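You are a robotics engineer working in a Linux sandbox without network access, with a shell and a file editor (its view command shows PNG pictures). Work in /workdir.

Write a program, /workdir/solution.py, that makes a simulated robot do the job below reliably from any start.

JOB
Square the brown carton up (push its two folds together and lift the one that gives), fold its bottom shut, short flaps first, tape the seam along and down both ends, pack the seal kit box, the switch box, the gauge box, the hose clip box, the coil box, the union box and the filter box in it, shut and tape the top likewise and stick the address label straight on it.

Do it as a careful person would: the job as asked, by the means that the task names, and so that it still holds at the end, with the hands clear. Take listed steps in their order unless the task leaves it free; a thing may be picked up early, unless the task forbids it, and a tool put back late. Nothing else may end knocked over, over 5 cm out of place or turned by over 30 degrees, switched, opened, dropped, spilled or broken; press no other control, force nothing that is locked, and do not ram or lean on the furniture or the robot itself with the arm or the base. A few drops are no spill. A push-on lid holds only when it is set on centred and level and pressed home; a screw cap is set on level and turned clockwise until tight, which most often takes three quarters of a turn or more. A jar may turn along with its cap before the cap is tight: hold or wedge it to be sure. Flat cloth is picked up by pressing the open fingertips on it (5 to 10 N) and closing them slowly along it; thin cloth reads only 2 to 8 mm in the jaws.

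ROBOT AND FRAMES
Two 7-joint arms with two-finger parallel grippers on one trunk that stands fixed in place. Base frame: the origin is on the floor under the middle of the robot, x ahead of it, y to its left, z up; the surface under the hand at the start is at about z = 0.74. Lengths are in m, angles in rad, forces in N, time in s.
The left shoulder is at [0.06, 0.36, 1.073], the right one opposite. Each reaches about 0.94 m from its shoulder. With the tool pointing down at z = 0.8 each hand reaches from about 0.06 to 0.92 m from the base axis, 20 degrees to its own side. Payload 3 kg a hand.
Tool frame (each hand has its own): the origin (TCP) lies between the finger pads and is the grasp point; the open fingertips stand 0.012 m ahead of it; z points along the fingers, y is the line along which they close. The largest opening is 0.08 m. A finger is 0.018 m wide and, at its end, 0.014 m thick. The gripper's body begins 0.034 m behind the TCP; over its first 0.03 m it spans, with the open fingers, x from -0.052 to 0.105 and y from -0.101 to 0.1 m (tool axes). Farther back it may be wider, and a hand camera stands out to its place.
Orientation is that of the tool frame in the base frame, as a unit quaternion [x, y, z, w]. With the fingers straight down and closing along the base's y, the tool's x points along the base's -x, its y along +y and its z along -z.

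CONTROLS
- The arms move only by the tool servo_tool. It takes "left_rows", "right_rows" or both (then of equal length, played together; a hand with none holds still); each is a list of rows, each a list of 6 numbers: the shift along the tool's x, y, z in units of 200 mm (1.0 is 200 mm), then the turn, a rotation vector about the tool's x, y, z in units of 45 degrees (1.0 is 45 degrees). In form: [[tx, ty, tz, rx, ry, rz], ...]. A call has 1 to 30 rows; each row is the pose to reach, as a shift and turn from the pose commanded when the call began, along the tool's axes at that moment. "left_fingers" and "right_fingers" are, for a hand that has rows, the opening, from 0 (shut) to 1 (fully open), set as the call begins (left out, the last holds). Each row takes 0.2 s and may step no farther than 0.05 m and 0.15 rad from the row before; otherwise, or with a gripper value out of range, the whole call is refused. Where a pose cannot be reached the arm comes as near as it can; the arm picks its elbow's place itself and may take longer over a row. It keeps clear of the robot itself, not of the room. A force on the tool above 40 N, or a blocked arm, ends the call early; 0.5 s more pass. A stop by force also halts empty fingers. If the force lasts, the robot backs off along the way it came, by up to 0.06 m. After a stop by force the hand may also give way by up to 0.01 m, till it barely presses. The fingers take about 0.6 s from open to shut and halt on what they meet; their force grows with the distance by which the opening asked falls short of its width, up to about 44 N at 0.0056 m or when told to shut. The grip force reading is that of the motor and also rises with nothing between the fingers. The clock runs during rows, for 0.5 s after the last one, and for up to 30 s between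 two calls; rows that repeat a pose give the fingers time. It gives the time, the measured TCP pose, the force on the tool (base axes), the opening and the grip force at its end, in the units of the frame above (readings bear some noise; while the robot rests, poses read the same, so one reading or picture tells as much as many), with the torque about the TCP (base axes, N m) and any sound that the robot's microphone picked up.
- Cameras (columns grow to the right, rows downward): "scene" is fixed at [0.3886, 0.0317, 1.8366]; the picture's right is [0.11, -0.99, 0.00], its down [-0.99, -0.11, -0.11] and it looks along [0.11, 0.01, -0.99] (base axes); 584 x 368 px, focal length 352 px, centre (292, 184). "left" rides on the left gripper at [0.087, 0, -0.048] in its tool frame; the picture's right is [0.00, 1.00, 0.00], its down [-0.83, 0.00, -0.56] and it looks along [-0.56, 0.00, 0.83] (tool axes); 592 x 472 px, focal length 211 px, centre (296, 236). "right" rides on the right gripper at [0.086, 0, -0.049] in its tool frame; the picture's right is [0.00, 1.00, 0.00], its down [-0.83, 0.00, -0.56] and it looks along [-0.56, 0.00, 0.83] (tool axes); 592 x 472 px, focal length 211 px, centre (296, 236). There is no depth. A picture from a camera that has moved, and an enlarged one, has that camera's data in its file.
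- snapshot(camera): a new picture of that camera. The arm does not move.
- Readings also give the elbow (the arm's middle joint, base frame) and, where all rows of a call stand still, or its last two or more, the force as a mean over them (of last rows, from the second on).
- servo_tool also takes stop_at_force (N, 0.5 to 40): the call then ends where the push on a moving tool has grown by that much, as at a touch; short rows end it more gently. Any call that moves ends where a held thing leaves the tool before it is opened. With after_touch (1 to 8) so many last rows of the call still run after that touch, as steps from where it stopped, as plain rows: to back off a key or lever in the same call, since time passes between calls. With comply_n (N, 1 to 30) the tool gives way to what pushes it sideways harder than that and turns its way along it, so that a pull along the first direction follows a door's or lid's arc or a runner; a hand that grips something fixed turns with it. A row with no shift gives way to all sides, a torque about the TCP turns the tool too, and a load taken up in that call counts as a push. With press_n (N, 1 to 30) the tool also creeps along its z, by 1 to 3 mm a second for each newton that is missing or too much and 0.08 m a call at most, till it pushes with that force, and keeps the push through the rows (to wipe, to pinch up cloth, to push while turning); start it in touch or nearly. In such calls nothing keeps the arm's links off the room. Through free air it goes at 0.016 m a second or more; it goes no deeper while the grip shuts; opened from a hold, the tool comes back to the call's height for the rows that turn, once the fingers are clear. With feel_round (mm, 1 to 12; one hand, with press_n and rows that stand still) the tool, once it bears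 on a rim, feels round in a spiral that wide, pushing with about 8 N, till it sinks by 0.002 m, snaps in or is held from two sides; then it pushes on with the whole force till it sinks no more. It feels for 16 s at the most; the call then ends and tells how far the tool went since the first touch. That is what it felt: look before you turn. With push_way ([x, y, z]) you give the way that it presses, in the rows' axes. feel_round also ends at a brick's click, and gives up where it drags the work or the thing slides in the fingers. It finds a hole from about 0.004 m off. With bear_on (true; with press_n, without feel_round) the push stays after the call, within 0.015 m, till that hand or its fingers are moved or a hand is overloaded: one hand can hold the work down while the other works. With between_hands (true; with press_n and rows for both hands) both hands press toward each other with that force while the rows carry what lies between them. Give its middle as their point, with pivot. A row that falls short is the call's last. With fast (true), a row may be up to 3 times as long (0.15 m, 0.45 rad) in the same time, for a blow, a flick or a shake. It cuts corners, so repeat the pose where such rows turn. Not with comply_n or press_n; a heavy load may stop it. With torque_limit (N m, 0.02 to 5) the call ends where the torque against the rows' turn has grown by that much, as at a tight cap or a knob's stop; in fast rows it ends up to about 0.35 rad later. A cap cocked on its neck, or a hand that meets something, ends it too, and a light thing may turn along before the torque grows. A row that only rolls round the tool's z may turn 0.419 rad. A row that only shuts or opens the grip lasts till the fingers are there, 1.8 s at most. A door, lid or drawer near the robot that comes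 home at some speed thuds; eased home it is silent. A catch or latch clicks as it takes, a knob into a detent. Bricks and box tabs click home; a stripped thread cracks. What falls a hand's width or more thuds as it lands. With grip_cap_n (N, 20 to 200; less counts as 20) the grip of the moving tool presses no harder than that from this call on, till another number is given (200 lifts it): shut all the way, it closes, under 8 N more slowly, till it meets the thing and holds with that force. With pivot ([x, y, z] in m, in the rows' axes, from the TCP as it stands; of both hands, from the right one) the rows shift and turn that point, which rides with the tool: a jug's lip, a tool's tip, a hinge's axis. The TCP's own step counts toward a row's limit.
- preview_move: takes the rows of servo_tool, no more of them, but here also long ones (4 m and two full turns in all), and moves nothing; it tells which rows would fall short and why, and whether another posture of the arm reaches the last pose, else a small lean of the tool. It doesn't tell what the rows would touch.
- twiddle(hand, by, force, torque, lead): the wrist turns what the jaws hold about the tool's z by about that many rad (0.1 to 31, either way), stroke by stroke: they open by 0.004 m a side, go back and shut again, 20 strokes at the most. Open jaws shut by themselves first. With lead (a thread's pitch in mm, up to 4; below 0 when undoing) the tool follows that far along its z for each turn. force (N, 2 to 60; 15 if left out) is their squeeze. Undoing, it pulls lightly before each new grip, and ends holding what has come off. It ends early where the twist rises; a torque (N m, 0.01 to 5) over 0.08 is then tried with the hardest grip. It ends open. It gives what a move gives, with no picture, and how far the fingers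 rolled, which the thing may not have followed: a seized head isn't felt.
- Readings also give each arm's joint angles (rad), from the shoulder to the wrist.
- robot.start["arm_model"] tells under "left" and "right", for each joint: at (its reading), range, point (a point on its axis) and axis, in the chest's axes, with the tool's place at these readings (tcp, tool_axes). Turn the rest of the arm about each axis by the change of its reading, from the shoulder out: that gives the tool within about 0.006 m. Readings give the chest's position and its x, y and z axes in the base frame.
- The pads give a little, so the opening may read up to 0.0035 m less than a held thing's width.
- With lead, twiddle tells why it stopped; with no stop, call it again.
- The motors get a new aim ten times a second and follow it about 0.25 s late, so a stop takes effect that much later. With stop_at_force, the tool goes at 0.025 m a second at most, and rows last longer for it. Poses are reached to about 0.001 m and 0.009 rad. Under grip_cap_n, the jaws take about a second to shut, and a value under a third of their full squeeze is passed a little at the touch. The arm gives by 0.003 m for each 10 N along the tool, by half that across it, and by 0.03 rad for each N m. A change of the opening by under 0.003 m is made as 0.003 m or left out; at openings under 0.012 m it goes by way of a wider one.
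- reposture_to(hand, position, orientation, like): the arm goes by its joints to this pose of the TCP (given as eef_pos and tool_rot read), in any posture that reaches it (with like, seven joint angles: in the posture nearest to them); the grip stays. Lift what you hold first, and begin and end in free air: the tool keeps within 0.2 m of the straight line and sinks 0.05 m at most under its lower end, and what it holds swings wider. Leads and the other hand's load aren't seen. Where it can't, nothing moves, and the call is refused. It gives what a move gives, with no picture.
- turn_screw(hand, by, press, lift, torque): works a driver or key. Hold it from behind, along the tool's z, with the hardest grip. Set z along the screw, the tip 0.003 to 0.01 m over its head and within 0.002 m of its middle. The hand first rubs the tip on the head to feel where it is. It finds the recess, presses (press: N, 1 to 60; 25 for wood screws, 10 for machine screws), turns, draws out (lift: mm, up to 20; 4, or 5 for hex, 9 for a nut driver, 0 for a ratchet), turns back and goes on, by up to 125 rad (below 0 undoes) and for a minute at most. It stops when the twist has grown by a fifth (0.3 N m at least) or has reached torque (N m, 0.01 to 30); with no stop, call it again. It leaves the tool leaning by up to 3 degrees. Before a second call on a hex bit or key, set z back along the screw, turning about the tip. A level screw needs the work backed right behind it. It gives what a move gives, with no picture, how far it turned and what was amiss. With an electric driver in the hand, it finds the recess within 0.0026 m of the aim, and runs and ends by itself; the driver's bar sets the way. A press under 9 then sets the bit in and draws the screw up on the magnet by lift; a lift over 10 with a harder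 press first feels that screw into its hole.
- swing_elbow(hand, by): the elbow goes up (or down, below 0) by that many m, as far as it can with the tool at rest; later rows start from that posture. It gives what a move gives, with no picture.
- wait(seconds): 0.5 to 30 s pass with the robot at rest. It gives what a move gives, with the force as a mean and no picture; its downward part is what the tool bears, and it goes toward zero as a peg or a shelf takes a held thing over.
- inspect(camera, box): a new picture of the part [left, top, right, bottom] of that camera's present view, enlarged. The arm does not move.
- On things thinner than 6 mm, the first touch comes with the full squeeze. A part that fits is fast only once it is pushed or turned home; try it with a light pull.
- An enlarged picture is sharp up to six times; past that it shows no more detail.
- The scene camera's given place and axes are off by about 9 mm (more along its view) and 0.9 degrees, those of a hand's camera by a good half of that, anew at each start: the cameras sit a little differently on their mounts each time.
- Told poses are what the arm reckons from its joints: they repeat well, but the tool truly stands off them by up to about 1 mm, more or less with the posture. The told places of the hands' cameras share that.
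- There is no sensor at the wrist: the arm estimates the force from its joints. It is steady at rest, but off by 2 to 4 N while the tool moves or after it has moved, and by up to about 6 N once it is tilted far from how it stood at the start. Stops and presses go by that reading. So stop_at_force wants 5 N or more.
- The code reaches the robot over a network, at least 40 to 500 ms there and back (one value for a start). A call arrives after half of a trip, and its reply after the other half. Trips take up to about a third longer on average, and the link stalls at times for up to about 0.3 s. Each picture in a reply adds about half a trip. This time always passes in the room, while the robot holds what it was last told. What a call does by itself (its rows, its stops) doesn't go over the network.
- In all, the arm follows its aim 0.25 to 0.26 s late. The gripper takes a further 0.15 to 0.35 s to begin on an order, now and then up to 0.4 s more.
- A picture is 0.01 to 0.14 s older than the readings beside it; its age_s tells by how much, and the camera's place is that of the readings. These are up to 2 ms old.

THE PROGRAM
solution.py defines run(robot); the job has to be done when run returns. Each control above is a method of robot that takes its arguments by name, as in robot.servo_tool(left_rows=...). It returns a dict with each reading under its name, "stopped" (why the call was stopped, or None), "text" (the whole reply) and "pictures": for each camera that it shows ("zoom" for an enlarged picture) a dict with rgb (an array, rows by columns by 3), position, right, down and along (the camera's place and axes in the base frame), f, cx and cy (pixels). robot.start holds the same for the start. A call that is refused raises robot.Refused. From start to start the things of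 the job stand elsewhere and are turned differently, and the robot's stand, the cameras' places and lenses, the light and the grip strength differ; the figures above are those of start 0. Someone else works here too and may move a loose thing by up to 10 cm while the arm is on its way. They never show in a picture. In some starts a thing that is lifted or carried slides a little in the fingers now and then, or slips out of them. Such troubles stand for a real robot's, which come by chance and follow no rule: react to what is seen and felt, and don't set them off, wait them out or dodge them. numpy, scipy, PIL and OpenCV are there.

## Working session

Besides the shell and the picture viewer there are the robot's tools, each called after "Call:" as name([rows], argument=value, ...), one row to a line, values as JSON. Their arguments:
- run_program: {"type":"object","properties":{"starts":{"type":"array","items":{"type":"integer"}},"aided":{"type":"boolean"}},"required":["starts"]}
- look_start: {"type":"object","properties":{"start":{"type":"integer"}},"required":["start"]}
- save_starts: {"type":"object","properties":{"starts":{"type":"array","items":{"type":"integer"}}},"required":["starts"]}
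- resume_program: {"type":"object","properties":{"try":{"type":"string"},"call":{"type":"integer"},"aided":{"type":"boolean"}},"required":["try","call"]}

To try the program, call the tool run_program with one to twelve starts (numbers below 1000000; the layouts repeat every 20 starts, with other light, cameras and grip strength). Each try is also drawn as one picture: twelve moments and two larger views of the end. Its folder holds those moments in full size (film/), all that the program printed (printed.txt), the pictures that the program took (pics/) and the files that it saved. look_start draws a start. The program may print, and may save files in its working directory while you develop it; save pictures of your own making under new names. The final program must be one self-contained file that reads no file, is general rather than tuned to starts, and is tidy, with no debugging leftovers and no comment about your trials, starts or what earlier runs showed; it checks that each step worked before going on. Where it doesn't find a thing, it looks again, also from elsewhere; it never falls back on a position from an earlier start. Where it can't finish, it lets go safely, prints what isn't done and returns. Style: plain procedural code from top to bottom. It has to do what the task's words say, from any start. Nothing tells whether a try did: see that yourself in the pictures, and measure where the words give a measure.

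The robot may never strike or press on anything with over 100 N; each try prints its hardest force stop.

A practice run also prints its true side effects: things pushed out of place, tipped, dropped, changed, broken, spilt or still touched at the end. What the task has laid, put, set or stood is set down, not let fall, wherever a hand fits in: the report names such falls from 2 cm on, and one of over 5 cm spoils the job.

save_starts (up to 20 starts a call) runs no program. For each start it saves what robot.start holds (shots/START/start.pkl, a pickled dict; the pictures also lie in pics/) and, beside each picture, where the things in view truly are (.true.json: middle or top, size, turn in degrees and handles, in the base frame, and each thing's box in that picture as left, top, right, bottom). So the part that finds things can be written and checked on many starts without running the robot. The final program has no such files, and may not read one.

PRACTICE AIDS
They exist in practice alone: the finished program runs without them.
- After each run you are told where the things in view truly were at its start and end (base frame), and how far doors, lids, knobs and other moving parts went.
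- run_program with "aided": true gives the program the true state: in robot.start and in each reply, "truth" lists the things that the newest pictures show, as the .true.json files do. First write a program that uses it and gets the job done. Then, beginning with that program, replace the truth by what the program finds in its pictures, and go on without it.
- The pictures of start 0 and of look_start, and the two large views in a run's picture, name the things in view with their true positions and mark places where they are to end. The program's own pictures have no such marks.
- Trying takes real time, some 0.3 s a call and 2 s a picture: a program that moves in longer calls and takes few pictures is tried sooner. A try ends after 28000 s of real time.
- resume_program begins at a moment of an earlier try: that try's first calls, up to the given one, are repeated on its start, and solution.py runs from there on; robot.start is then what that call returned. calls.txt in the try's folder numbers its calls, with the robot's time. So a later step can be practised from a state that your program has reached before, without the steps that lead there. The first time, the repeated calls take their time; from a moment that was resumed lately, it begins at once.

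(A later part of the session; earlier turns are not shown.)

```bash
cd /workdir; ls; wc -l src/*.py dev/*.py
```

```text
dev
pics
runs
shots
solution.py
src
start0
tmp
   263 src/a_base.py
    71 src/b_const.py
   416 src/c_steps.py
   272 src/e_job.py
    15 dev/build.py
    13 dev/grid.py
   116 dev/hooks.py
    53 dev/kin.py
    49 dev/kinlib.py
    28 dev/layouts.py
   132 dev/lib0.py
   256 dev/loc.py
    58 dev/log.py
    17 dev/mont.py
    26 dev/o.py
     7 dev/off.py
    22 dev/p1.py
    12 dev/p10.py
    25 dev/p11.py
     4 dev/p12.py
    12 dev/p13.py
    10 dev/p14.py
     5 dev/p15.py
     8 dev/p16.py
    50 dev/p17.py
    35 dev/p18.py
    33 dev/p19.py
    26 dev/p2.py
    60 dev/p20.py
    26 dev/p21.py
    47 dev/p3.py
    18 dev/p4.py
    20 dev/p5.py
    16 dev/p6.py
    19 dev/p7.py
    18 dev/p8.py
     4 dev/p9.py
   176 dev/steps.py
    34 dev/tour.py
    13 dev/tri.py
  2485 total
```

```bash
cd /workdir; cat src/a_base.py src/b_const.py
```

```text
"""Square a carton, tape its bottom, pack seven boxes, tape its top and label it.

Poses are 4 x 4 matrices in the base frame, lengths are in metres and angles in degrees.
The carton's frame lies on the floor under its middle, with x along the seam and z up.
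"""
import cv2
import numpy as np
from scipy.optimize import least_squares
from scipy.spatial.transform import Rotation

HANDS = {"left": 1, "right": -1}
X, Y, Z = np.eye(3)
TABLE = 0.74
state = {}


class Failed(Exception):
    """A move or a step could not be done."""


# ---------------------------------------------------------------- geometry

def sin(degrees):
    return np.sin(np.radians(degrees))


def cos(degrees):
    return np.cos(np.radians(degrees))


def unit(vector):
    return np.asarray(vector, float) / np.linalg.norm(vector)


def wrap(degrees, period=360.0):
    return (degrees + period / 2) % period - period / 2


def shift(x, y, z):
    pose = np.eye(4)
    pose[:3, 3] = x, y, z
    return pose


def turn(axis, degrees):
    cross = np.array([[0, -axis[2], axis[1]], [axis[2], 0, -axis[0]], [-axis[1], axis[0], 0]])
    pose = np.eye(4)
    pose[:3, :3] += sin(degrees) * cross + (1 - cos(degrees)) * cross @ cross
    return pose


def ground(x, y, yaw):
    return shift(x, y, 0) @ turn(Z, yaw)


def yaw_of(pose):
    return np.degrees(np.arctan2(pose[1, 0], pose[0, 0]))


def carry(pose, points):
    return np.asarray(points, float) @ pose[:3, :3].T + pose[:3, 3]


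def raised(pose, height):
    return shift(0, 0, height) @ pose


def tool(position, along, camera):
    """A hand pose with the fingers pointing along one direction and the camera toward another."""
    z = unit(along)
    y = unit(np.cross(z, camera))
    pose = shift(*position)
    pose[:3, :3] = np.column_stack([np.cross(y, z), y, z])
    return pose


def down(x, y, z, yaw=0.0):
    """A hand pose with the fingers straight down; at yaw 0 the camera is on the robot's side."""
    return shift(x, y, z) @ turn(Z, yaw) @ tool([0, 0, 0], -Z, -X)


def twist(start, end):
    """The rotation vector from one pose to another, in the axes of the first."""
    return Rotation.from_matrix(start[:3, :3].T @ end[:3, :3]).as_rotvec()


def apart(start, end):
    return np.linalg.norm(end[:3, 3] - start[:3, 3]), np.linalg.norm(twist(start, end))


def blend(start, end, part):
    pose = shift(*(start[:3, 3] + part * (end[:3, 3] - start[:3, 3])))
    pose[:3, :3] = start[:3, :3] @ Rotation.from_rotvec(part * twist(start, end)).as_matrix()
    return pose


def steps(first, last, count):
    return np.linspace(first, last, count + 1)[1:]


# ---------------------------------------------------------------- arms

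def call(control, **arguments):
    try:
        reply = getattr(state["robot"], control)(**arguments)
    except state["robot"].Refused as refusal:
        raise Failed(f"the robot refused a move ({refusal})") from refusal
    state["reply"] = {**state["reply"], **reply}
    return reply


def pose_of(hand):
    pose = shift(*state["reply"][hand + "_eef_pos"])
    pose[:3, :3] = Rotation.from_quat(state["reply"][hand + "_tool_rot"]).as_matrix()
    return pose


def opening(hand):
    return state["reply"][hand + "_gripper_width"]


def force_on(hand):
    return np.array(state["reply"][hand + "_ft_force"], float)


def move(paths, step=0.045, grip=None, touch=None):
    """Lead hands through lists of poses together, by at most `step` a row (one value or one a pose).

    With `touch` the move ends where the push has grown by that many newtons, and tells if it did.
    """
    count = max(len(path) for path in paths.values())
    paths = {hand: [state["aim"][hand]] + list(path) + [path[-1]] * (count - len(path))
             for hand, path in paths.items()}
    rows = []
    for index, limit in enumerate(np.broadcast_to(step, count)):
        gaps = np.array([apart(path[index], path[index + 1]) for path in paths.values()])
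        pieces = int(np.ceil(max(1, gaps[:, 0].max() / limit, gaps[:, 1].max() / min(0.14, 14 * limit))))
        rows += [{hand: blend(path[index], path[index + 1], part) for hand, path in paths.items()}
                 for part in steps(0, 1, pieces)]
    while rows:
        aim = state["aim"]
        size = next((index for index, row in enumerate(rows[:30])
                     if any(apart(aim[hand], row[hand])[1] > 2.8 for hand in row)), 30)
        batch, rows = rows[:size], rows[size:]
        arguments = {} if touch is None else {"stop_at_force": touch}
        for hand in paths:
            back = np.linalg.inv(aim[hand])
            arguments[hand + "_rows"] = [[*map(float, (back @ row[hand])[:3, 3] / 0.2),
                                          *map(float, twist(aim[hand], row[hand]) / (np.pi / 4))] for row in batch]
            if grip is not None:
                arguments[hand + "_fingers"] = float(np.clip(grip / 0.08, 0, 1))
        stopped = call("servo_tool", **arguments)["stopped"]
        misses = np.array([apart(pose_of(hand), batch[-1][hand]) for hand in paths])
        astray = misses[:, 0].max() > 0.018 or misses[:, 1].max() > 0.09
        aim.update({hand: pose_of(hand) if stopped or astray else batch[-1][hand] for hand in paths})
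        if stopped and touch is not None:
            return True
        if stopped or astray:
            raise Failed(stopped or "a hand fell short of its pose")
    return False


def go(hand, *poses, **options):
    return move({hand: poses or [state["aim"][hand]]}, **options)


def set_grip(hand, width):
    go(hand, *[state["aim"][hand]] * 4, grip=width)


def arm_chain(hand, joints):
    """The hand's pose at these joint angles (rad), and how it changes with each of them."""
    model, chest = state["arms"][hand], state["chest"]
    pose, points, axes = chest, [], []
    for point, axis, change in zip(model["point"], model["axis"], joints - model["at"]):
        points.append(carry(pose, point))
        axes.append(pose[:3, :3] @ axis)
        swing = turn(axis, np.degrees(change))
        swing[:3, 3] = point - swing[:3, :3] @ point
        pose = pose @ swing
    pose = pose @ tool(model["tcp"], model["tool_axes"][2], model["tool_axes"][0])
    axes = np.array(axes)
    return pose, np.vstack([np.cross(axes, pose[:3, 3] - points).T, 0.3 * axes.T])


def solve_arm(hand, goal, joints, rounds, pull):
    """Joint angles near the given ones that reach a pose, and how much room they leave (below 0: none)."""
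    low, high = state["arms"][hand]["range"].T
    for remaining in range(rounds, -1, -1):
        pose, slopes = arm_chain(hand, joints)
        error = np.r_[goal[:3, 3] - pose[:3, 3], 0.3 * pose[:3, :3] @ twist(pose, goal)]
        if not remaining:
            break
        inverse = slopes.T @ np.linalg.inv(slopes @ slopes.T + 1e-4 * np.eye(6))
        change = inverse @ error
        if remaining > 3:
            strain = 3 * ((2 * joints - low - high) / (high - low)) ** 5 + joints * np.eye(7)[2]
            change -= pull * (np.eye(7) - inverse @ slopes) @ strain
        joints = np.clip(joints + change / max(1, np.abs(change).max() / 0.3), low, high)
    room = min(np.minimum(joints - low, high - joints).min(), 5 * np.linalg.svd(slopes)[1][-1], 0.45)
    return joints, room if np.linalg.norm(error) < 0.003 else -np.linalg.norm(error)


def plan_posture(hand, path, wrist_over=False):
    """The posture at the first pose of a path that leaves the joints most room all along it."""
    seeds = [[0.3, 0.3, 0, 2, forearm, 1.2, roll] for forearm in (0, 1.5, -1.5) for roll in (-2.5, -0.8, 1.0)]
    if wrist_over:
        seeds += [[1.2, 1.2, -1.15, 1.9, 2.5, 0.6, -3], [0, 0.7, 0.1, 1.9, -2.2, 0.5, 0.9], [1, 1.2, -1, 2, 0, -0.2, -0.5]]
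    best, tried = (-9.0, -9.0, None), []
    for seed in seeds:
        first, room = solve_arm(hand, path[0], np.array(seed, float), 30, 0.02 if wrist_over else 0.15)
        if room < 0 or any(np.abs(first - other).max() < 0.3 for other in tried):
            continue
        tried.append(first)
        joints = first
        for start, end in zip(path, path[1:]):
            distance, angle = apart(start, end)
            for part in steps(0, 1, 1 + int(max(distance / 0.1, angle / 0.4))):
                joints, here = solve_arm(hand, blend(start, end, part), joints, 5, 0.1)
                room = min(room, here)
        merit = room - 0.04 * abs(first[2]) - 0.02 * abs(first[4]) - 0.01 * abs(first[6] + 0.8)
        if merit > best[0]:
            best = merit, room, first
    return best[1:]


def travel(hand, *path, wrist_over=False):
    """Swing the arm through free air to the first pose of a path, in a posture that suits the rest."""
    joints = plan_posture(hand, path, wrist_over)[1]
    if joints is None:
        raise Failed(f"the {hand} arm cannot reach its place")
    quaternion = Rotation.from_matrix(path[0][:3, :3]).as_quat()
    stopped = call("reposture_to", hand=hand, position=path[0][:3, 3].tolist(),
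                   orientation=quaternion.tolist(), like=joints.tolist())["stopped"]
    state["aim"][hand] = pose_of(hand)
    if stopped:
        raise Failed(stopped)


def rest_pose(hand):
    """Where a hand waits: high beside the work, with the carton in its camera's view."""
    x, y = state["spot"]
    return down(x - 0.09, y + 0.27 * HANDS[hand], TABLE + 0.42)


def park(*hands):
    for hand in hands or HANDS:
        distance, angle = apart(pose_of(hand), rest_pose(hand))
        if distance > 0.01 or angle > 0.05:
            travel(hand, rest_pose(hand))


def begin(robot):
    start = robot.start
    chest = tool(start["chest position"], start["chest axes"][2], start["chest axes"][0])
    arms = {hand: {key: np.array(value, float) for key, value in model.items()}
            for hand, model in start["arm_model"].items()}
    for model in arms.values():
        model["axis"] /= np.linalg.norm(model["axis"], axis=1, keepdims=True)
    state.clear()
    state.update(robot=robot, reply=start, chest=chest, arms=arms)
    state["aim"] = {hand: pose_of(hand) for hand in HANDS}


# ---------------------------------------------------------------- the things

CARD, FLAP = 0.0035, 0.086
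HALF_LONG, HALF_SHORT = 0.12, 0.0853
BOTTOM_RIM, TOP_RIM = TABLE + 0.1865, TABLE + 0.1025    # height of the long flaps' creases, for either end up
CAMERA_OFFSET = 0.0265                                  # a hand fits in the carton this far off its middle
GUN_GRIP, ROLLER, ROLL = 0.055, (0.2327, -0.0364), (0.1284, 0.0219)    # from the middle of the gun's handle
ROLLER_RADIUS, ROLL_RADIUS = 0.0115, 0.055
FEEDER_TOP = TABLE + 0.075
TAPING_YAW, PACKING_YAW, LABEL_YAW = 30, -20, -15

# "stow": the lane, the box's distance from the seam, the hand's lean, the height of what the box
# rests on, and the opening to which the fingers spread to push the box to the carton's end.
BOXES = {
    "seal kit box": {"size": (0.090, 0.052, 0.024), "stow": (1, 0.032, 25, 0.0035, 0)},
    "switch box": {"size": (0.072, 0.042, 0.028), "stow": (1, 0.036, 25, 0.031, 0.08)},
    "gauge box": {"size": (0.055, 0.055, 0.036), "stow": (-1, 0.047, 25, 0.0035, 0.066)},
    "hose clip box": {"size": (0.060, 0.048, 0.030), "stow": (-1, 0.037, 0, 0.0035, 0)},
    "coil box": {"size": (0.052, 0.046, 0.040), "stow": (1, 0.034, 0, 0.0035, 0)},
    "union box": {"size": (0.058, 0.040, 0.026), "stow": (1, 0.034, 0, 0.0435, 0)},
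    "filter box": {"size": (0.042, 0.042, 0.038), "stow": (-1, 0.034, 0, 0.0335, 0)},
}



# ---------------------------------------------------------------- room for the hands

def block(pose, *half_size):
    return np.linalg.inv(pose), np.array(half_size)


def box_block(name, box):
    half = np.array(BOXES[name]["size"]) / 2
    return block(raised(box, TABLE + half[2]), *half)


def carton_block(carton, height):
    return block(raised(carton, TABLE + height / 2), 0.13, 0.095, height / 2)


def fixed_blocks():
    """The table, the label feeder, and the leaflet that leans back at the table's far side."""
    leaflet = shift(state["leaflet"], 0.1, TABLE) @ turn(Y, 37) @ shift(0.05, 0, 0.165)
    return [block(shift(0.6, 0, TABLE - 0.5), 1, 1, 0.5), block(leaflet, 0.05, 0.5, 0.165),
            block(state["feeder"] @ shift(0.014, 0, TABLE), 0.073, 0.062, FEEDER_TOP - TABLE + 0.012)]


def clearance(points, blocks):
    return min((np.abs(carry(back, points)) - half).max(axis=1).min() for back, half in blocks)


def grid_points(half_x, half_y, heights, count=5):
    spread = np.linspace(-1, 1, count)
    return np.array([[half_x * x, half_y * y, z] for x in spread for y in spread for z in heights])


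def hand_points(gap):
    """Points on the fingers, the gripper's body and the camera, in the hand's frame."""
    fingers = [[x, side * (gap / 2 + thick), z] for x in (-0.009, 0, 0.009) for side in (1, -1)
               for thick, z in ((0, 0.012), (0.014, 0.012), (0.024, -0.015))]
    return np.vstack([fingers, grid_points(0.032, 0.1, (-0.034, -0.09)),
                      grid_points(0.0785, 0.03, (-0.034, -0.09)) + CAMERA_OFFSET * X])


def skim(path, points, blocks, margin=0.02):
    """Raise the poses of a path just enough that the hand and its load pass over what is in the way."""
    heights = [next((height for height in np.arange(0, 0.35, 0.01)
                     if clearance(carry(raised(pose, height), points), blocks) > margin), 0.35) for pose in path]
    return [raised(pose, max(height - 0.03 * max(0, abs(index - other) - 1) for other, height in enumerate(heights)))
            for index, pose in enumerate(path)]
```

```bash
cd /workdir; cat src/c_steps.py
```

```text
# ---------------------------------------------------------------- the carton's walls

def both(pose_for, *values):
    """Paths for the two hands from a function of the hand's side and each of the values."""
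    return {hand: [pose_for(side, value) for value in values] for hand, side in HANDS.items()}


def travel_both(paths):
    for hand, path in paths.items():
        travel(hand, *path)


def square_up(flat, first, goal):
    """Squeeze the two folds together, lift the right one, and bend the walls past square so that they stay."""
    def frame(angle):
        return blend(flat, goal, np.clip((angle - first - 13) / max(3, 68 - first), 0, 1))

    def lifting(angle, squeeze, lean=0):
        fold = shift(0, -HALF_LONG - 0.17 * cos(angle) - CARD * sin(angle) + squeeze,
                     TABLE + 0.0036 + 0.17 * sin(angle))
        return frame(angle) @ fold @ turn(X, -lean) @ down(0, -0.0125, 0.0055)

    def backing(angle, squeeze):
        climb = max(angle, 48)
        across = 0.066 * (cos(48) - cos(climb)) + CARD * (sin(climb) - sin(48))
        up = 0.066 * (sin(climb) - sin(48)) + CARD * (cos(climb) - cos(48)) + np.interp(angle, [10, 20], [0, 0.001])
        return frame(angle) @ down(0, HALF_LONG + 0.009 - squeeze + across, TABLE + 0.0126 + up, -90)

    def bending(angle, lean, depth):
        edge = shift(0, -0.0305 - 0.17 * cos(angle), TABLE + 0.007 + 0.17 * sin(angle) - depth)
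        return goal @ edge @ turn(X, -lean) @ down(0, -0.095, -0.034)

    def fingers(side, angle, squeeze=None):
        squeeze = np.interp(angle, [10, 20, 40], [0.0108, 0.0034, 0.0013]) if squeeze is None else squeeze
        return backing(angle, squeeze) if side > 0 else lifting(angle, squeeze)

    def beside(*heights):
        return both(lambda side, height: raised(fingers(side, first, -0.006), height), *heights)

    opened = both(fingers, *[angle for angle in (*steps(2, 20, 12), *steps(20, 86, 16)) if angle > first])
    travel_both({hand: beside(0.16, 0)[hand] + opened[hand][-1:] for hand in HANDS})
    move(beside(0.08), grip=0)
    confirm_carton(*HANDS)
    move(beside(0.012, 0), step=[0.03, 0.002])
    move(both(fingers, first), step=0.003)
    move(opened)
    go("right", lifting(86, 0.0013, 20), bending(86, 28, 0.013), step=[0.006, 0.003])
    left = state["aim"]["left"]
    go("left", shift(0, 0.04, 0.06) @ left, shift(0, 0.17, 0.2) @ left)
    go("right", *[bending(angle, np.interp(angle, [100, 125], [28, 35]), np.interp(angle, [100, 140], [0.013, 0.005]))
                  for angle in steps(86, 133, 16)])
    call("wait", seconds=20)
    go("right", *[bending(angle, 35, 0.003) for angle in steps(133, 88.5, 24)])
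    right = state["aim"]["right"]
    go("right", raised(right, 0.02), shift(0, -0.08, 0.12) @ right, step=[0.005, 0.045])
    park()


def clamp(middle, roll, half_gap):
    """Both hands' poses, nearly level, with their fingertips on either side of a point."""
    return {hand: middle @ turn(Y, roll) @ shift(0, side * half_gap, 0)
            @ tool([0, 0, 0], [0, -side * cos(10), -sin(10)], Z) @ shift(-0.006, 0, -0.012)
            for hand, side in HANDS.items()}


def clamp_paths(*stations):
    return {hand: [clamp(*station)[hand] for station in stations] for hand in HANDS}


def quarter_turn(start, end, rolls, half_width, lift, spread):
    """Clamp the carton between the hands, lift it, roll it by a right angle and set it down."""
    first, last = rolls
    tight, near, loose = half_width - 0.005, half_width + 0.008, half_width + 0.035
    top = blend(raised(start, lift), raised(end, lift), 0)
    top[2, 3] = max(start[2, 3], end[2, 3]) + lift
    over = raised(end, top[2, 3] - end[2, 3])
    move(clamp_paths((start, first, loose), (start, first, near), (start, first, tight)),
         step=[0.045, 0.012, 0.002], grip=spread)
    move(clamp_paths((raised(start, 0.02), first, tight), (top, first, tight)), step=[0.008, 0.02])
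    move(clamp_paths(*[(blend(top, over, part), first + part * (last - first), tight) for part in steps(0, 1, 16)]))
    move(clamp_paths((raised(end, 0.012), last, tight), (end, last, tight), (end, last, near), (end, last, loose)),
         step=[0.02, 0.002, 0.004, 0.015])


def tip_over(start, end, rolls, half_width, lift, spread=0.06):
    """One quarter turn, from the hands' waiting places and back."""
    wide = half_width + 0.08
    course = clamp_paths((raised(start, 0.17), rolls[0], wide), (start, rolls[0], half_width),
                         (raised(end, lift), np.mean(rolls), half_width), (end, rolls[1], half_width))
    travel_both(course)
    confirm_carton(*HANDS)
    quarter_turn(start, end, rolls, half_width, lift, spread)
    move(clamp_paths((raised(end, 0.17), rolls[1], wide)))
    park()


def stand_up(sleeve, goal):
    """Turn the lying sleeve so that the flaps which point at the robot point up."""
    height = TABLE + 0.138
    above_middle = height - TABLE - HALF_SHORT - CARD
    tip_over(sleeve @ shift(-0.008, -0.003, height), goal @ shift(above_middle, 0, TABLE + 0.144),
             (-45, 45), HALF_LONG + CARD, 0.075)


def shift_carton(carton, goal, rim):
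    """Carry a carton that has no flap to hold it by a short way, without turning it over."""
    height, roll = (shift(0, 0, TABLE + 0.136), 25) if rim == BOTTOM_RIM else (shift(0, 0, TABLE + 0.0875), 5)
    tip_over(carton @ height, goal @ height, (roll, roll), HALF_SHORT + CARD, 0.02)


def turn_on_end(carton, goal):
    tip_over(carton @ shift(-0.03, 0, TABLE + 0.136), goal @ shift(0, 0, TABLE + 0.1535),
             (-45, 45), HALF_SHORT + CARD, 0.06)


def turn_upright(on_end, goal):
    tip_over(on_end @ shift(-0.035, 0, TABLE + 0.1685), goal @ shift(0.045, 0, TABLE + 0.0875),
             (-85, 5), HALF_SHORT + CARD, 0.045)


def swivel(carton, goal, rim):
    """Pinch an upright long flap with the left hand and slide the carton round to a new place."""
    options = []
    for side in (1, -1):
        for yaw in (0, 180):
            pinch = down(0, side * (HALF_SHORT + CARD / 2), rim + FLAP - 0.014, yaw)
            path = [raised(carton @ pinch, 0.1)] + [blend(carton, goal, part) @ pinch for part in (0, 0.5, 1)]
            options.append((plan_posture("left", path)[0], len(options), pinch, path))
    pinch, path = max(options)[2:]
    travel("left", *path)
    confirm_carton("right")
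    go("left", path[0], path[1], step=0.02, grip=0.045)
    set_grip("left", 0)
    distance, angle = apart(carton, goal)
    go("left", *[blend(carton, goal, part) @ pinch for part in steps(0, 1, 2 + int(angle / 0.09 + distance / 0.015))])
    set_grip("left", 0.045)
    go("left", raised(goal @ pinch, 0.12))
    park()


# ---------------------------------------------------------------- flaps

def flap_push(frame, hinge, side, angle, reach, gap=0.0, along=0.0):
    """Shut fingers, leaning outward, on the outside of a flap whose hinge runs along the frame's x."""
    half_width, height = hinge
    hand = tool([0, 0, 0], [0, -side, -1], -X)
    normal = np.array([0, side * cos(angle), sin(angle)])
    clear = CARD + gap + 0.012 * abs(normal @ hand[:3, 2]) + 0.0115 * abs(normal @ hand[:3, 1])
    point = [along, side * (half_width - reach * sin(angle)), height + reach * cos(angle)] + clear * normal
    return frame @ shift(*point) @ hand


def fold_pair(frame, hinge, along, furthest, seconds):
    """Fold two opposite flaps together, hold them till the creases take, and let them rise again."""
    def push(side, angle, gap=0.0):
        return flap_push(frame, hinge, side, angle, np.interp(angle, [45, 90, 135], [0.061, 0.05, 0.04]), gap, along)

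    hover = both(lambda side, height: raised(push(side, 0, 0.07), height), 0.11)
    course = both(push, 0, furthest)
    travel_both({hand: hover[hand] + course[hand] for hand in HANDS})
    move(both(lambda side, gap: push(side, 0, gap), 0.03, 0.008), step=[0.045, 0.015], grip=0)
    move(both(push, *steps(-4, furthest, 26)))
    call("wait", seconds=seconds)
    move(both(push, *steps(furthest, 30, 10)))
    move(hover)
    park()


def fold_short_flaps(carton, rim, seconds):
    across = carton @ turn(Z, 90 if yaw_of(carton) < 0 else -90)
    fold_pair(across, (HALF_LONG, rim - CARD), 0.028, 110, seconds)


def fold_long_flaps(carton, rim):
    fold_pair(carton, (HALF_SHORT, rim), 0.0, 92, 10)


def crease_short_flaps(carton):
    """Bend both short flaps far into the empty carton with the gripper's body, so that they rest level."""
    def at(height):
        return carton @ down(0, -CAMERA_OFFSET, BOTTOM_RIM + height - 0.034, -90)

    travel("left", at(0.2), at(-0.047))
    go("left", at(0.12), at(0.05), at(-0.0465), step=[0.045, 0.012, 0.005], grip=0)
    call("wait", seconds=15)
    go("left", at(0.015), at(0.2), step=[0.004, 0.03])
    park()


def fold_top_long_flaps(carton):
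    """The left hand keeps the short flaps down till the right one has brought a long flap over them."""
    def holding(height, back=0.0):
        hand = tool([0, -0.006, TOP_RIM + 0.0137 + height], [0, -sin(27), -cos(27)], -Y)
        return carton @ hand @ shift(0, 0, -back)

    def leading(angle, gap=0.0):
        lean = np.interp(angle, [50, 85], [80, 45])
        hand = tool([0, 0, 0], [0, sin(lean), -cos(lean)], Z)
        normal = np.array([0, -cos(angle), sin(angle)])
        reach = np.interp(angle, [0, 20, 40, 50, 70], [0.07, 0.065, 0.052, 0.046, 0.05])
        clear = CARD + gap + 0.012 * abs(normal @ hand[:3, 2]) + 0.008 * abs(normal @ hand[:3, 0])
        return carton @ shift(*([0.05, reach * sin(angle) - HALF_SHORT, TOP_RIM + reach * cos(angle)] + clear * normal)) @ hand

    def following(angle, gap=0.0):
        return flap_push(carton, (HALF_SHORT, TOP_RIM), 1, angle, np.interp(angle, [45, 90], [0.065, 0.05]), gap, -0.03)

    travel("left", holding(0.15), holding(0))
    go("left", holding(0.045), holding(-0.004), step=[0.02, 0.005], grip=0.08)
    travel("right", raised(leading(0, 0.08), 0.12), leading(0), leading(90))
    go("right", leading(0, 0.05), leading(0, 0.008), step=[0.045, 0.015], grip=0.08)
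    go("right", *[leading(angle) for angle in steps(-4, 50, 16)])
    go("left", holding(0.01), holding(0.03, 0.02), holding(0.16, 0.03), step=[0.005, 0.01, 0.04])
    go("right", *[leading(angle) for angle in steps(50, 90, 10)], leading(90, -0.004))
    travel("left", raised(following(0, 0.07), 0.13), following(0), following(90))
    go("left", following(0, 0.03), following(0, 0.008), step=[0.045, 0.015], grip=0)
    go("left", *[following(angle) for angle in steps(-4, 92, 24)])
    call("wait", seconds=10)
    angles = steps(90, 30, 10)
    move({"left": [following(angle) for angle in angles] + [raised(following(0, 0.05), 0.12)],
          "right": [leading(angle) for angle in angles] + [raised(leading(0, 0.05), 0.14)]})
    park()


# ---------------------------------------------------------------- tape

def gun_grasp(gun):
    return gun @ down(GUN_GRIP, 0, TABLE + 0.027)


def gun_points():
    """Points on the hand and the tape gun in it, in the hand's frame."""
    rounds = [(ROLLER, 0.014), (ROLL, ROLL_RADIUS), ((-0.055, 0), 0.014), ((0.195, 0), 0.03)]
    gun = [[GUN_GRIP - u - radius * cos(angle), v + radius * sin(angle), z]
           for (u, v), radius in rounds for angle in range(0, 360, 30) for z in (-0.031, 0.027)]
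    return np.vstack([gun, hand_points(0.022)])


def swing_gun(end, carton, top):
    """Carry the gun to a pose, as low over the table and the things on it as is safe."""
    start = state["aim"]["right"]
    path = [blend(start, end, part) for part in steps(0, 1, 18)]
    go("right", *skim(path, gun_points(), fixed_blocks() + [carton_block(carton, top - TABLE)]), end, step=0.035)


def take_gun():
    """Take the tape gun by its handle, looking at it from above and once more from close by."""
    travel("right", raised(gun_grasp(state["gun"]), 0.25), gun_grasp(state["gun"]))
    see_gun()
    go("right", raised(gun_grasp(state["gun"]), 0.1), grip=0.05)
    confirm_gun()
    grasp = gun_grasp(state["gun"])
    go("right", raised(grasp, 0.035), step=0.03)
    if go("right", grasp, step=0.006, touch=12):
        raise Failed("the fingers came down on something at the tape gun")
    set_grip("right", 0)
    if not 0.016 < opening("right") < 0.026:
        raise Failed("the fingers did not close on the tape gun's handle")
    go("right", raised(grasp, 0.025), step=0.01)


def lay_gun_down():
    grasp = gun_grasp(state["gun home"])
    go("right", raised(grasp, 0.015), step=0.02)
    go("right", raised(grasp, -0.003), step=0.004, touch=8)
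    set_grip("right", 0.05)
    state["gun"] = state["gun home"]
    go("right", raised(grasp, 0.25))


def steadying(carton, top, height):
    """The left hand's open fingertips on the left edge of the shut carton."""
    return carton @ tool([0.02, 0.074, top + 0.0135 + height], [0, -sin(22), -cos(22)], Y)


def run_tape(carton, rim):
    """Roll tape up the far end, along the seam and down the near end, and tip the blade through it."""
    top, end = rim + CARD, HALF_LONG + CARD + ROLLER_RADIUS

    def gun(x, height, lean):
        roller = tool([x, 0, top + height], Y, [-cos(lean), 0, sin(lean)])
        return carton @ roller @ shift(ROLLER[0] - GUN_GRIP, -ROLLER[1], 0)

    def holding(height):
        return carton @ down(-0.08, 0, top + 0.012 + height)

    def roll(*stations):
        go("right", *[gun(*station[:3]) for station in stations], step=[station[3] for station in stations])

    on_top = ROLLER_RADIUS
    travel("left", holding(0.16), holding(0))
    go("left", holding(0.06), holding(-0.008), step=[0.03, 0.005], grip=0.08)
    take_gun()
    swing_gun(gun(end + 0.02, 0.04, 92), carton, top)
    roll((end + 0.015, -0.055, 92, 0.02), (end - 0.008, -0.055, 92, 0.004))
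    roll((end - 0.008, -0.008, 92, 0.006), (end - 0.004, on_top + 0.006, 92, 0.004),
         (0.114, on_top + 0.004, 92, 0.004), (0.114, on_top, 92, 0.002))
    roll((0.025, on_top, 98, 0.008))
    go("left", holding(0.03), carton @ down(-0.08, 0.14, top + 0.11), step=[0.01, 0.04])
    go("left", carton @ shift(-0.05, 0.09, 0) @ np.linalg.inv(carton) @ steadying(carton, top, 0.1),
       steadying(carton, top, 0.02), steadying(carton, top, -0.009), step=[0.045, 0.03, 0.003], grip=0.06)
    roll((-0.04, on_top, 70, 0.008), (-0.116, on_top - 0.001, 45, 0.006))
    roll((-end - 0.014, on_top + 0.002, 30, 0.005), (-end - 0.014, -0.014, 12, 0.005), (0.001 - end, -0.014, 12, 0.003))
    roll((0.001 - end, -0.04, 12, 0.005), (0.001 - end, -0.072, 24, 0.005))
    roll((-0.002 - end, -0.072, 52, 0.004), (-0.03 - end, -0.072, 50, 0.005))
    go("right", gun(-0.025 - end, -0.06, 85) @ shift(0, 0, -0.13), step=0.03)
    swing_gun(raised(gun_grasp(state["gun home"]), 0.025), carton, top)
    lay_gun_down()
    go("left", steadying(carton, top, 0.03), carton @ shift(0, 0.1, 0) @ np.linalg.inv(carton) @ steadying(carton, top, 0.15),
       step=[0.01, 0.045])
    park()


# ---------------------------------------------------------------- boxes

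def box_grasps(name, box):
    """The ways to take a box across its width, offset so that it lands in its lane."""
    size, (_, lane_y, _, _, _) = BOXES[name]["size"], BOXES[name]["stow"]
    yaws = (0, 180) if size[0] - size[1] > 0.003 else (0, 90, 180, 270)
    return [box @ turn(Z, yaw) @ down(CAMERA_OFFSET - lane_y, 0, TABLE + size[2]) for yaw in yaws]


def upright_path(start, end, first_yaw, last_yaw):
    """Level poses from one point to another, turning about the vertical between two given yaws."""
    count = 1 + int(max(abs(last_yaw - first_yaw) / 8, apart(start, end)[0] / 0.025))
    return [down(*(start[:3, 3] + part * (end[:3, 3] - start[:3, 3])), first_yaw + part * (last_yaw - first_yaw))
            for part in steps(0, 1, count)]


def hand_yaw(pose):
    """The yaw of an upright left hand, unwrapped to the range of its wrist."""
    return wrap(yaw_of(pose @ np.linalg.inv(down(0, 0, 0))) + 70) - 70


def stow_box(name, box, grasp, carton, blocks):
    """Carry the held box into the carton, set it down in its lane and push it to the end if it goes there."""
    (length, width, height), (lane, _, lean, support, push) = BOXES[name]["size"], BOXES[name]["stow"]

    def at(x, z, tilt=0):
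        return carton @ shift(x, lane * CAMERA_OFFSET, z) @ turn(Y, tilt) @ down(0, 0, 0, 90 * lane)

    x = -0.031 if lean else 0.0
    low = max(TABLE + 0.033 + 0.002 * bool(lean), TABLE + support + height * cos(lean) + width / 2 * sin(lean) + 0.002)
    clear = TABLE + 0.265
    load = carry(np.linalg.inv(grasp) @ box, grid_points(length / 2, width / 2, [TABLE], 3))
    path = upright_path(grasp, at(0, grasp[2, 3]), hand_yaw(grasp), yaw_of(carton) + 90 * lane)
    path = skim([grasp] + path, np.vstack([load, hand_points(width)]), blocks)
    go("left", raised(grasp, 0.02), *path, step=[0.012] + [0.04] * len(path))
    go("left", at(0, TABLE + 0.16), at(x, low + 0.05, lean), at(x, low + 0.015, lean), at(x, low, lean),
       step=[0.03, 0.012, 0.02, 0.004])
    set_grip("left", width + 0.012)
    go("left", at(x + 0.02 * sin(lean), low + 0.025, lean), step=0.01)
    if push:
        go("left", at(0.003, TABLE + support + height + 0.025), step=0.02)
        set_grip("left", 0)
        go("left", at(0.003, TABLE + 0.034), at(-0.006, TABLE + 0.034), step=[0.01, 0.004])
        for gap in steps(0, push, 4):
            go("left", grip=gap)
        go("left", at(0, TABLE + 0.06), step=0.01)
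    elif lean:
        go("left", at(x, low + 0.05, lean), step=0.02)
    go("left", at(0, TABLE + 0.16), at(0, clear), step=[0.015, 0.03])


# ---------------------------------------------------------------- label

def label_pinch(back=0.0, height=0.0):
    tip = tool([-0.034 - back, 0, FEEDER_TOP + 0.018 + height], [cos(40), 0, -sin(40)], -Y)
    return state["label"] @ tip @ shift(0, 0, -0.012)


def label_over(carton, x, height):
    """The hand that holds the label steeply over the right flap, the label's crease at x and this height."""
    crease = tool([x - 0.015, -0.044, TOP_RIM + CARD + height], [cos(60), 0, -sin(60)], -Y)
    return carton @ crease @ shift(0, 0, -0.034)


def take_label(carton):
    """Pinch the end that overhangs the feeder and lift the label off."""
    travel("right", label_pinch(0.03, 0.08), label_pinch(0.03), label_pinch(), label_pinch(0, 0.1),
           label_over(carton, 0.05, 0.1), label_over(carton, -0.04, 0), wrist_over=True)
    confirm_label()
    go("right", label_pinch(0.03), label_pinch(0, -0.008), label_pinch(), step=[0.03, 0.008, 0.004], grip=0.05)
    set_grip("right", 0)
    go("right", label_pinch(0, 0.03), label_pinch(0, 0.11), step=[0.006, 0.025])


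def lay_label(carton):
    """Touch the label's far end down, unroll it toward the hand and draw the fingers off the glue."""
    top = TOP_RIM + CARD
    see_label()
    travel("left", steadying(carton, top, 0.14), steadying(carton, top, 0))
    go("left", steadying(carton, top, 0.02), steadying(carton, top, -0.008), step=[0.04, 0.003], grip=0.06)
    take_label(carton)
    go("right", label_over(carton, 0.045, 0.1), step=0.025)
    go("right", *[label_over(carton, 0.076 - 0.076 * cos(angle), 0.076 * sin(angle) + 0.002)
                  for angle in steps(70, 0, 18)], step=0.02)
    set_grip("right", 0.03)
    go("right", label_over(carton, -0.015, -0.004), label_over(carton, -0.04, 0.03), label_over(carton, -0.04, 0.15),
       step=[0.004, 0.006, 0.03])
    go("left", steadying(carton, top, 0.03), shift(0, 0.08, 0) @ steadying(carton, top, 0.15), step=[0.01, 0.045])
    park()


def press_label(label):
    """Dab the label down from end to end."""
    def at(x, height):
        return label @ down(x, 0, TOP_RIM + CARD + 0.012 + height)

    travel("right", at(0.046, 0.15), at(0.046, 0), at(-0.046, 0))
    go("right", at(0.046, 0.015), grip=0.035)
    for x in (0.046, 0.028, 0, -0.028, -0.046):
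        go("right", at(x, 0.012), at(x, -0.004), at(x, -0.004), at(x, 0.012), step=[0.02, 0.004, 0.004, 0.008])
    go("right", at(-0.046, 0.15))
    park()
```

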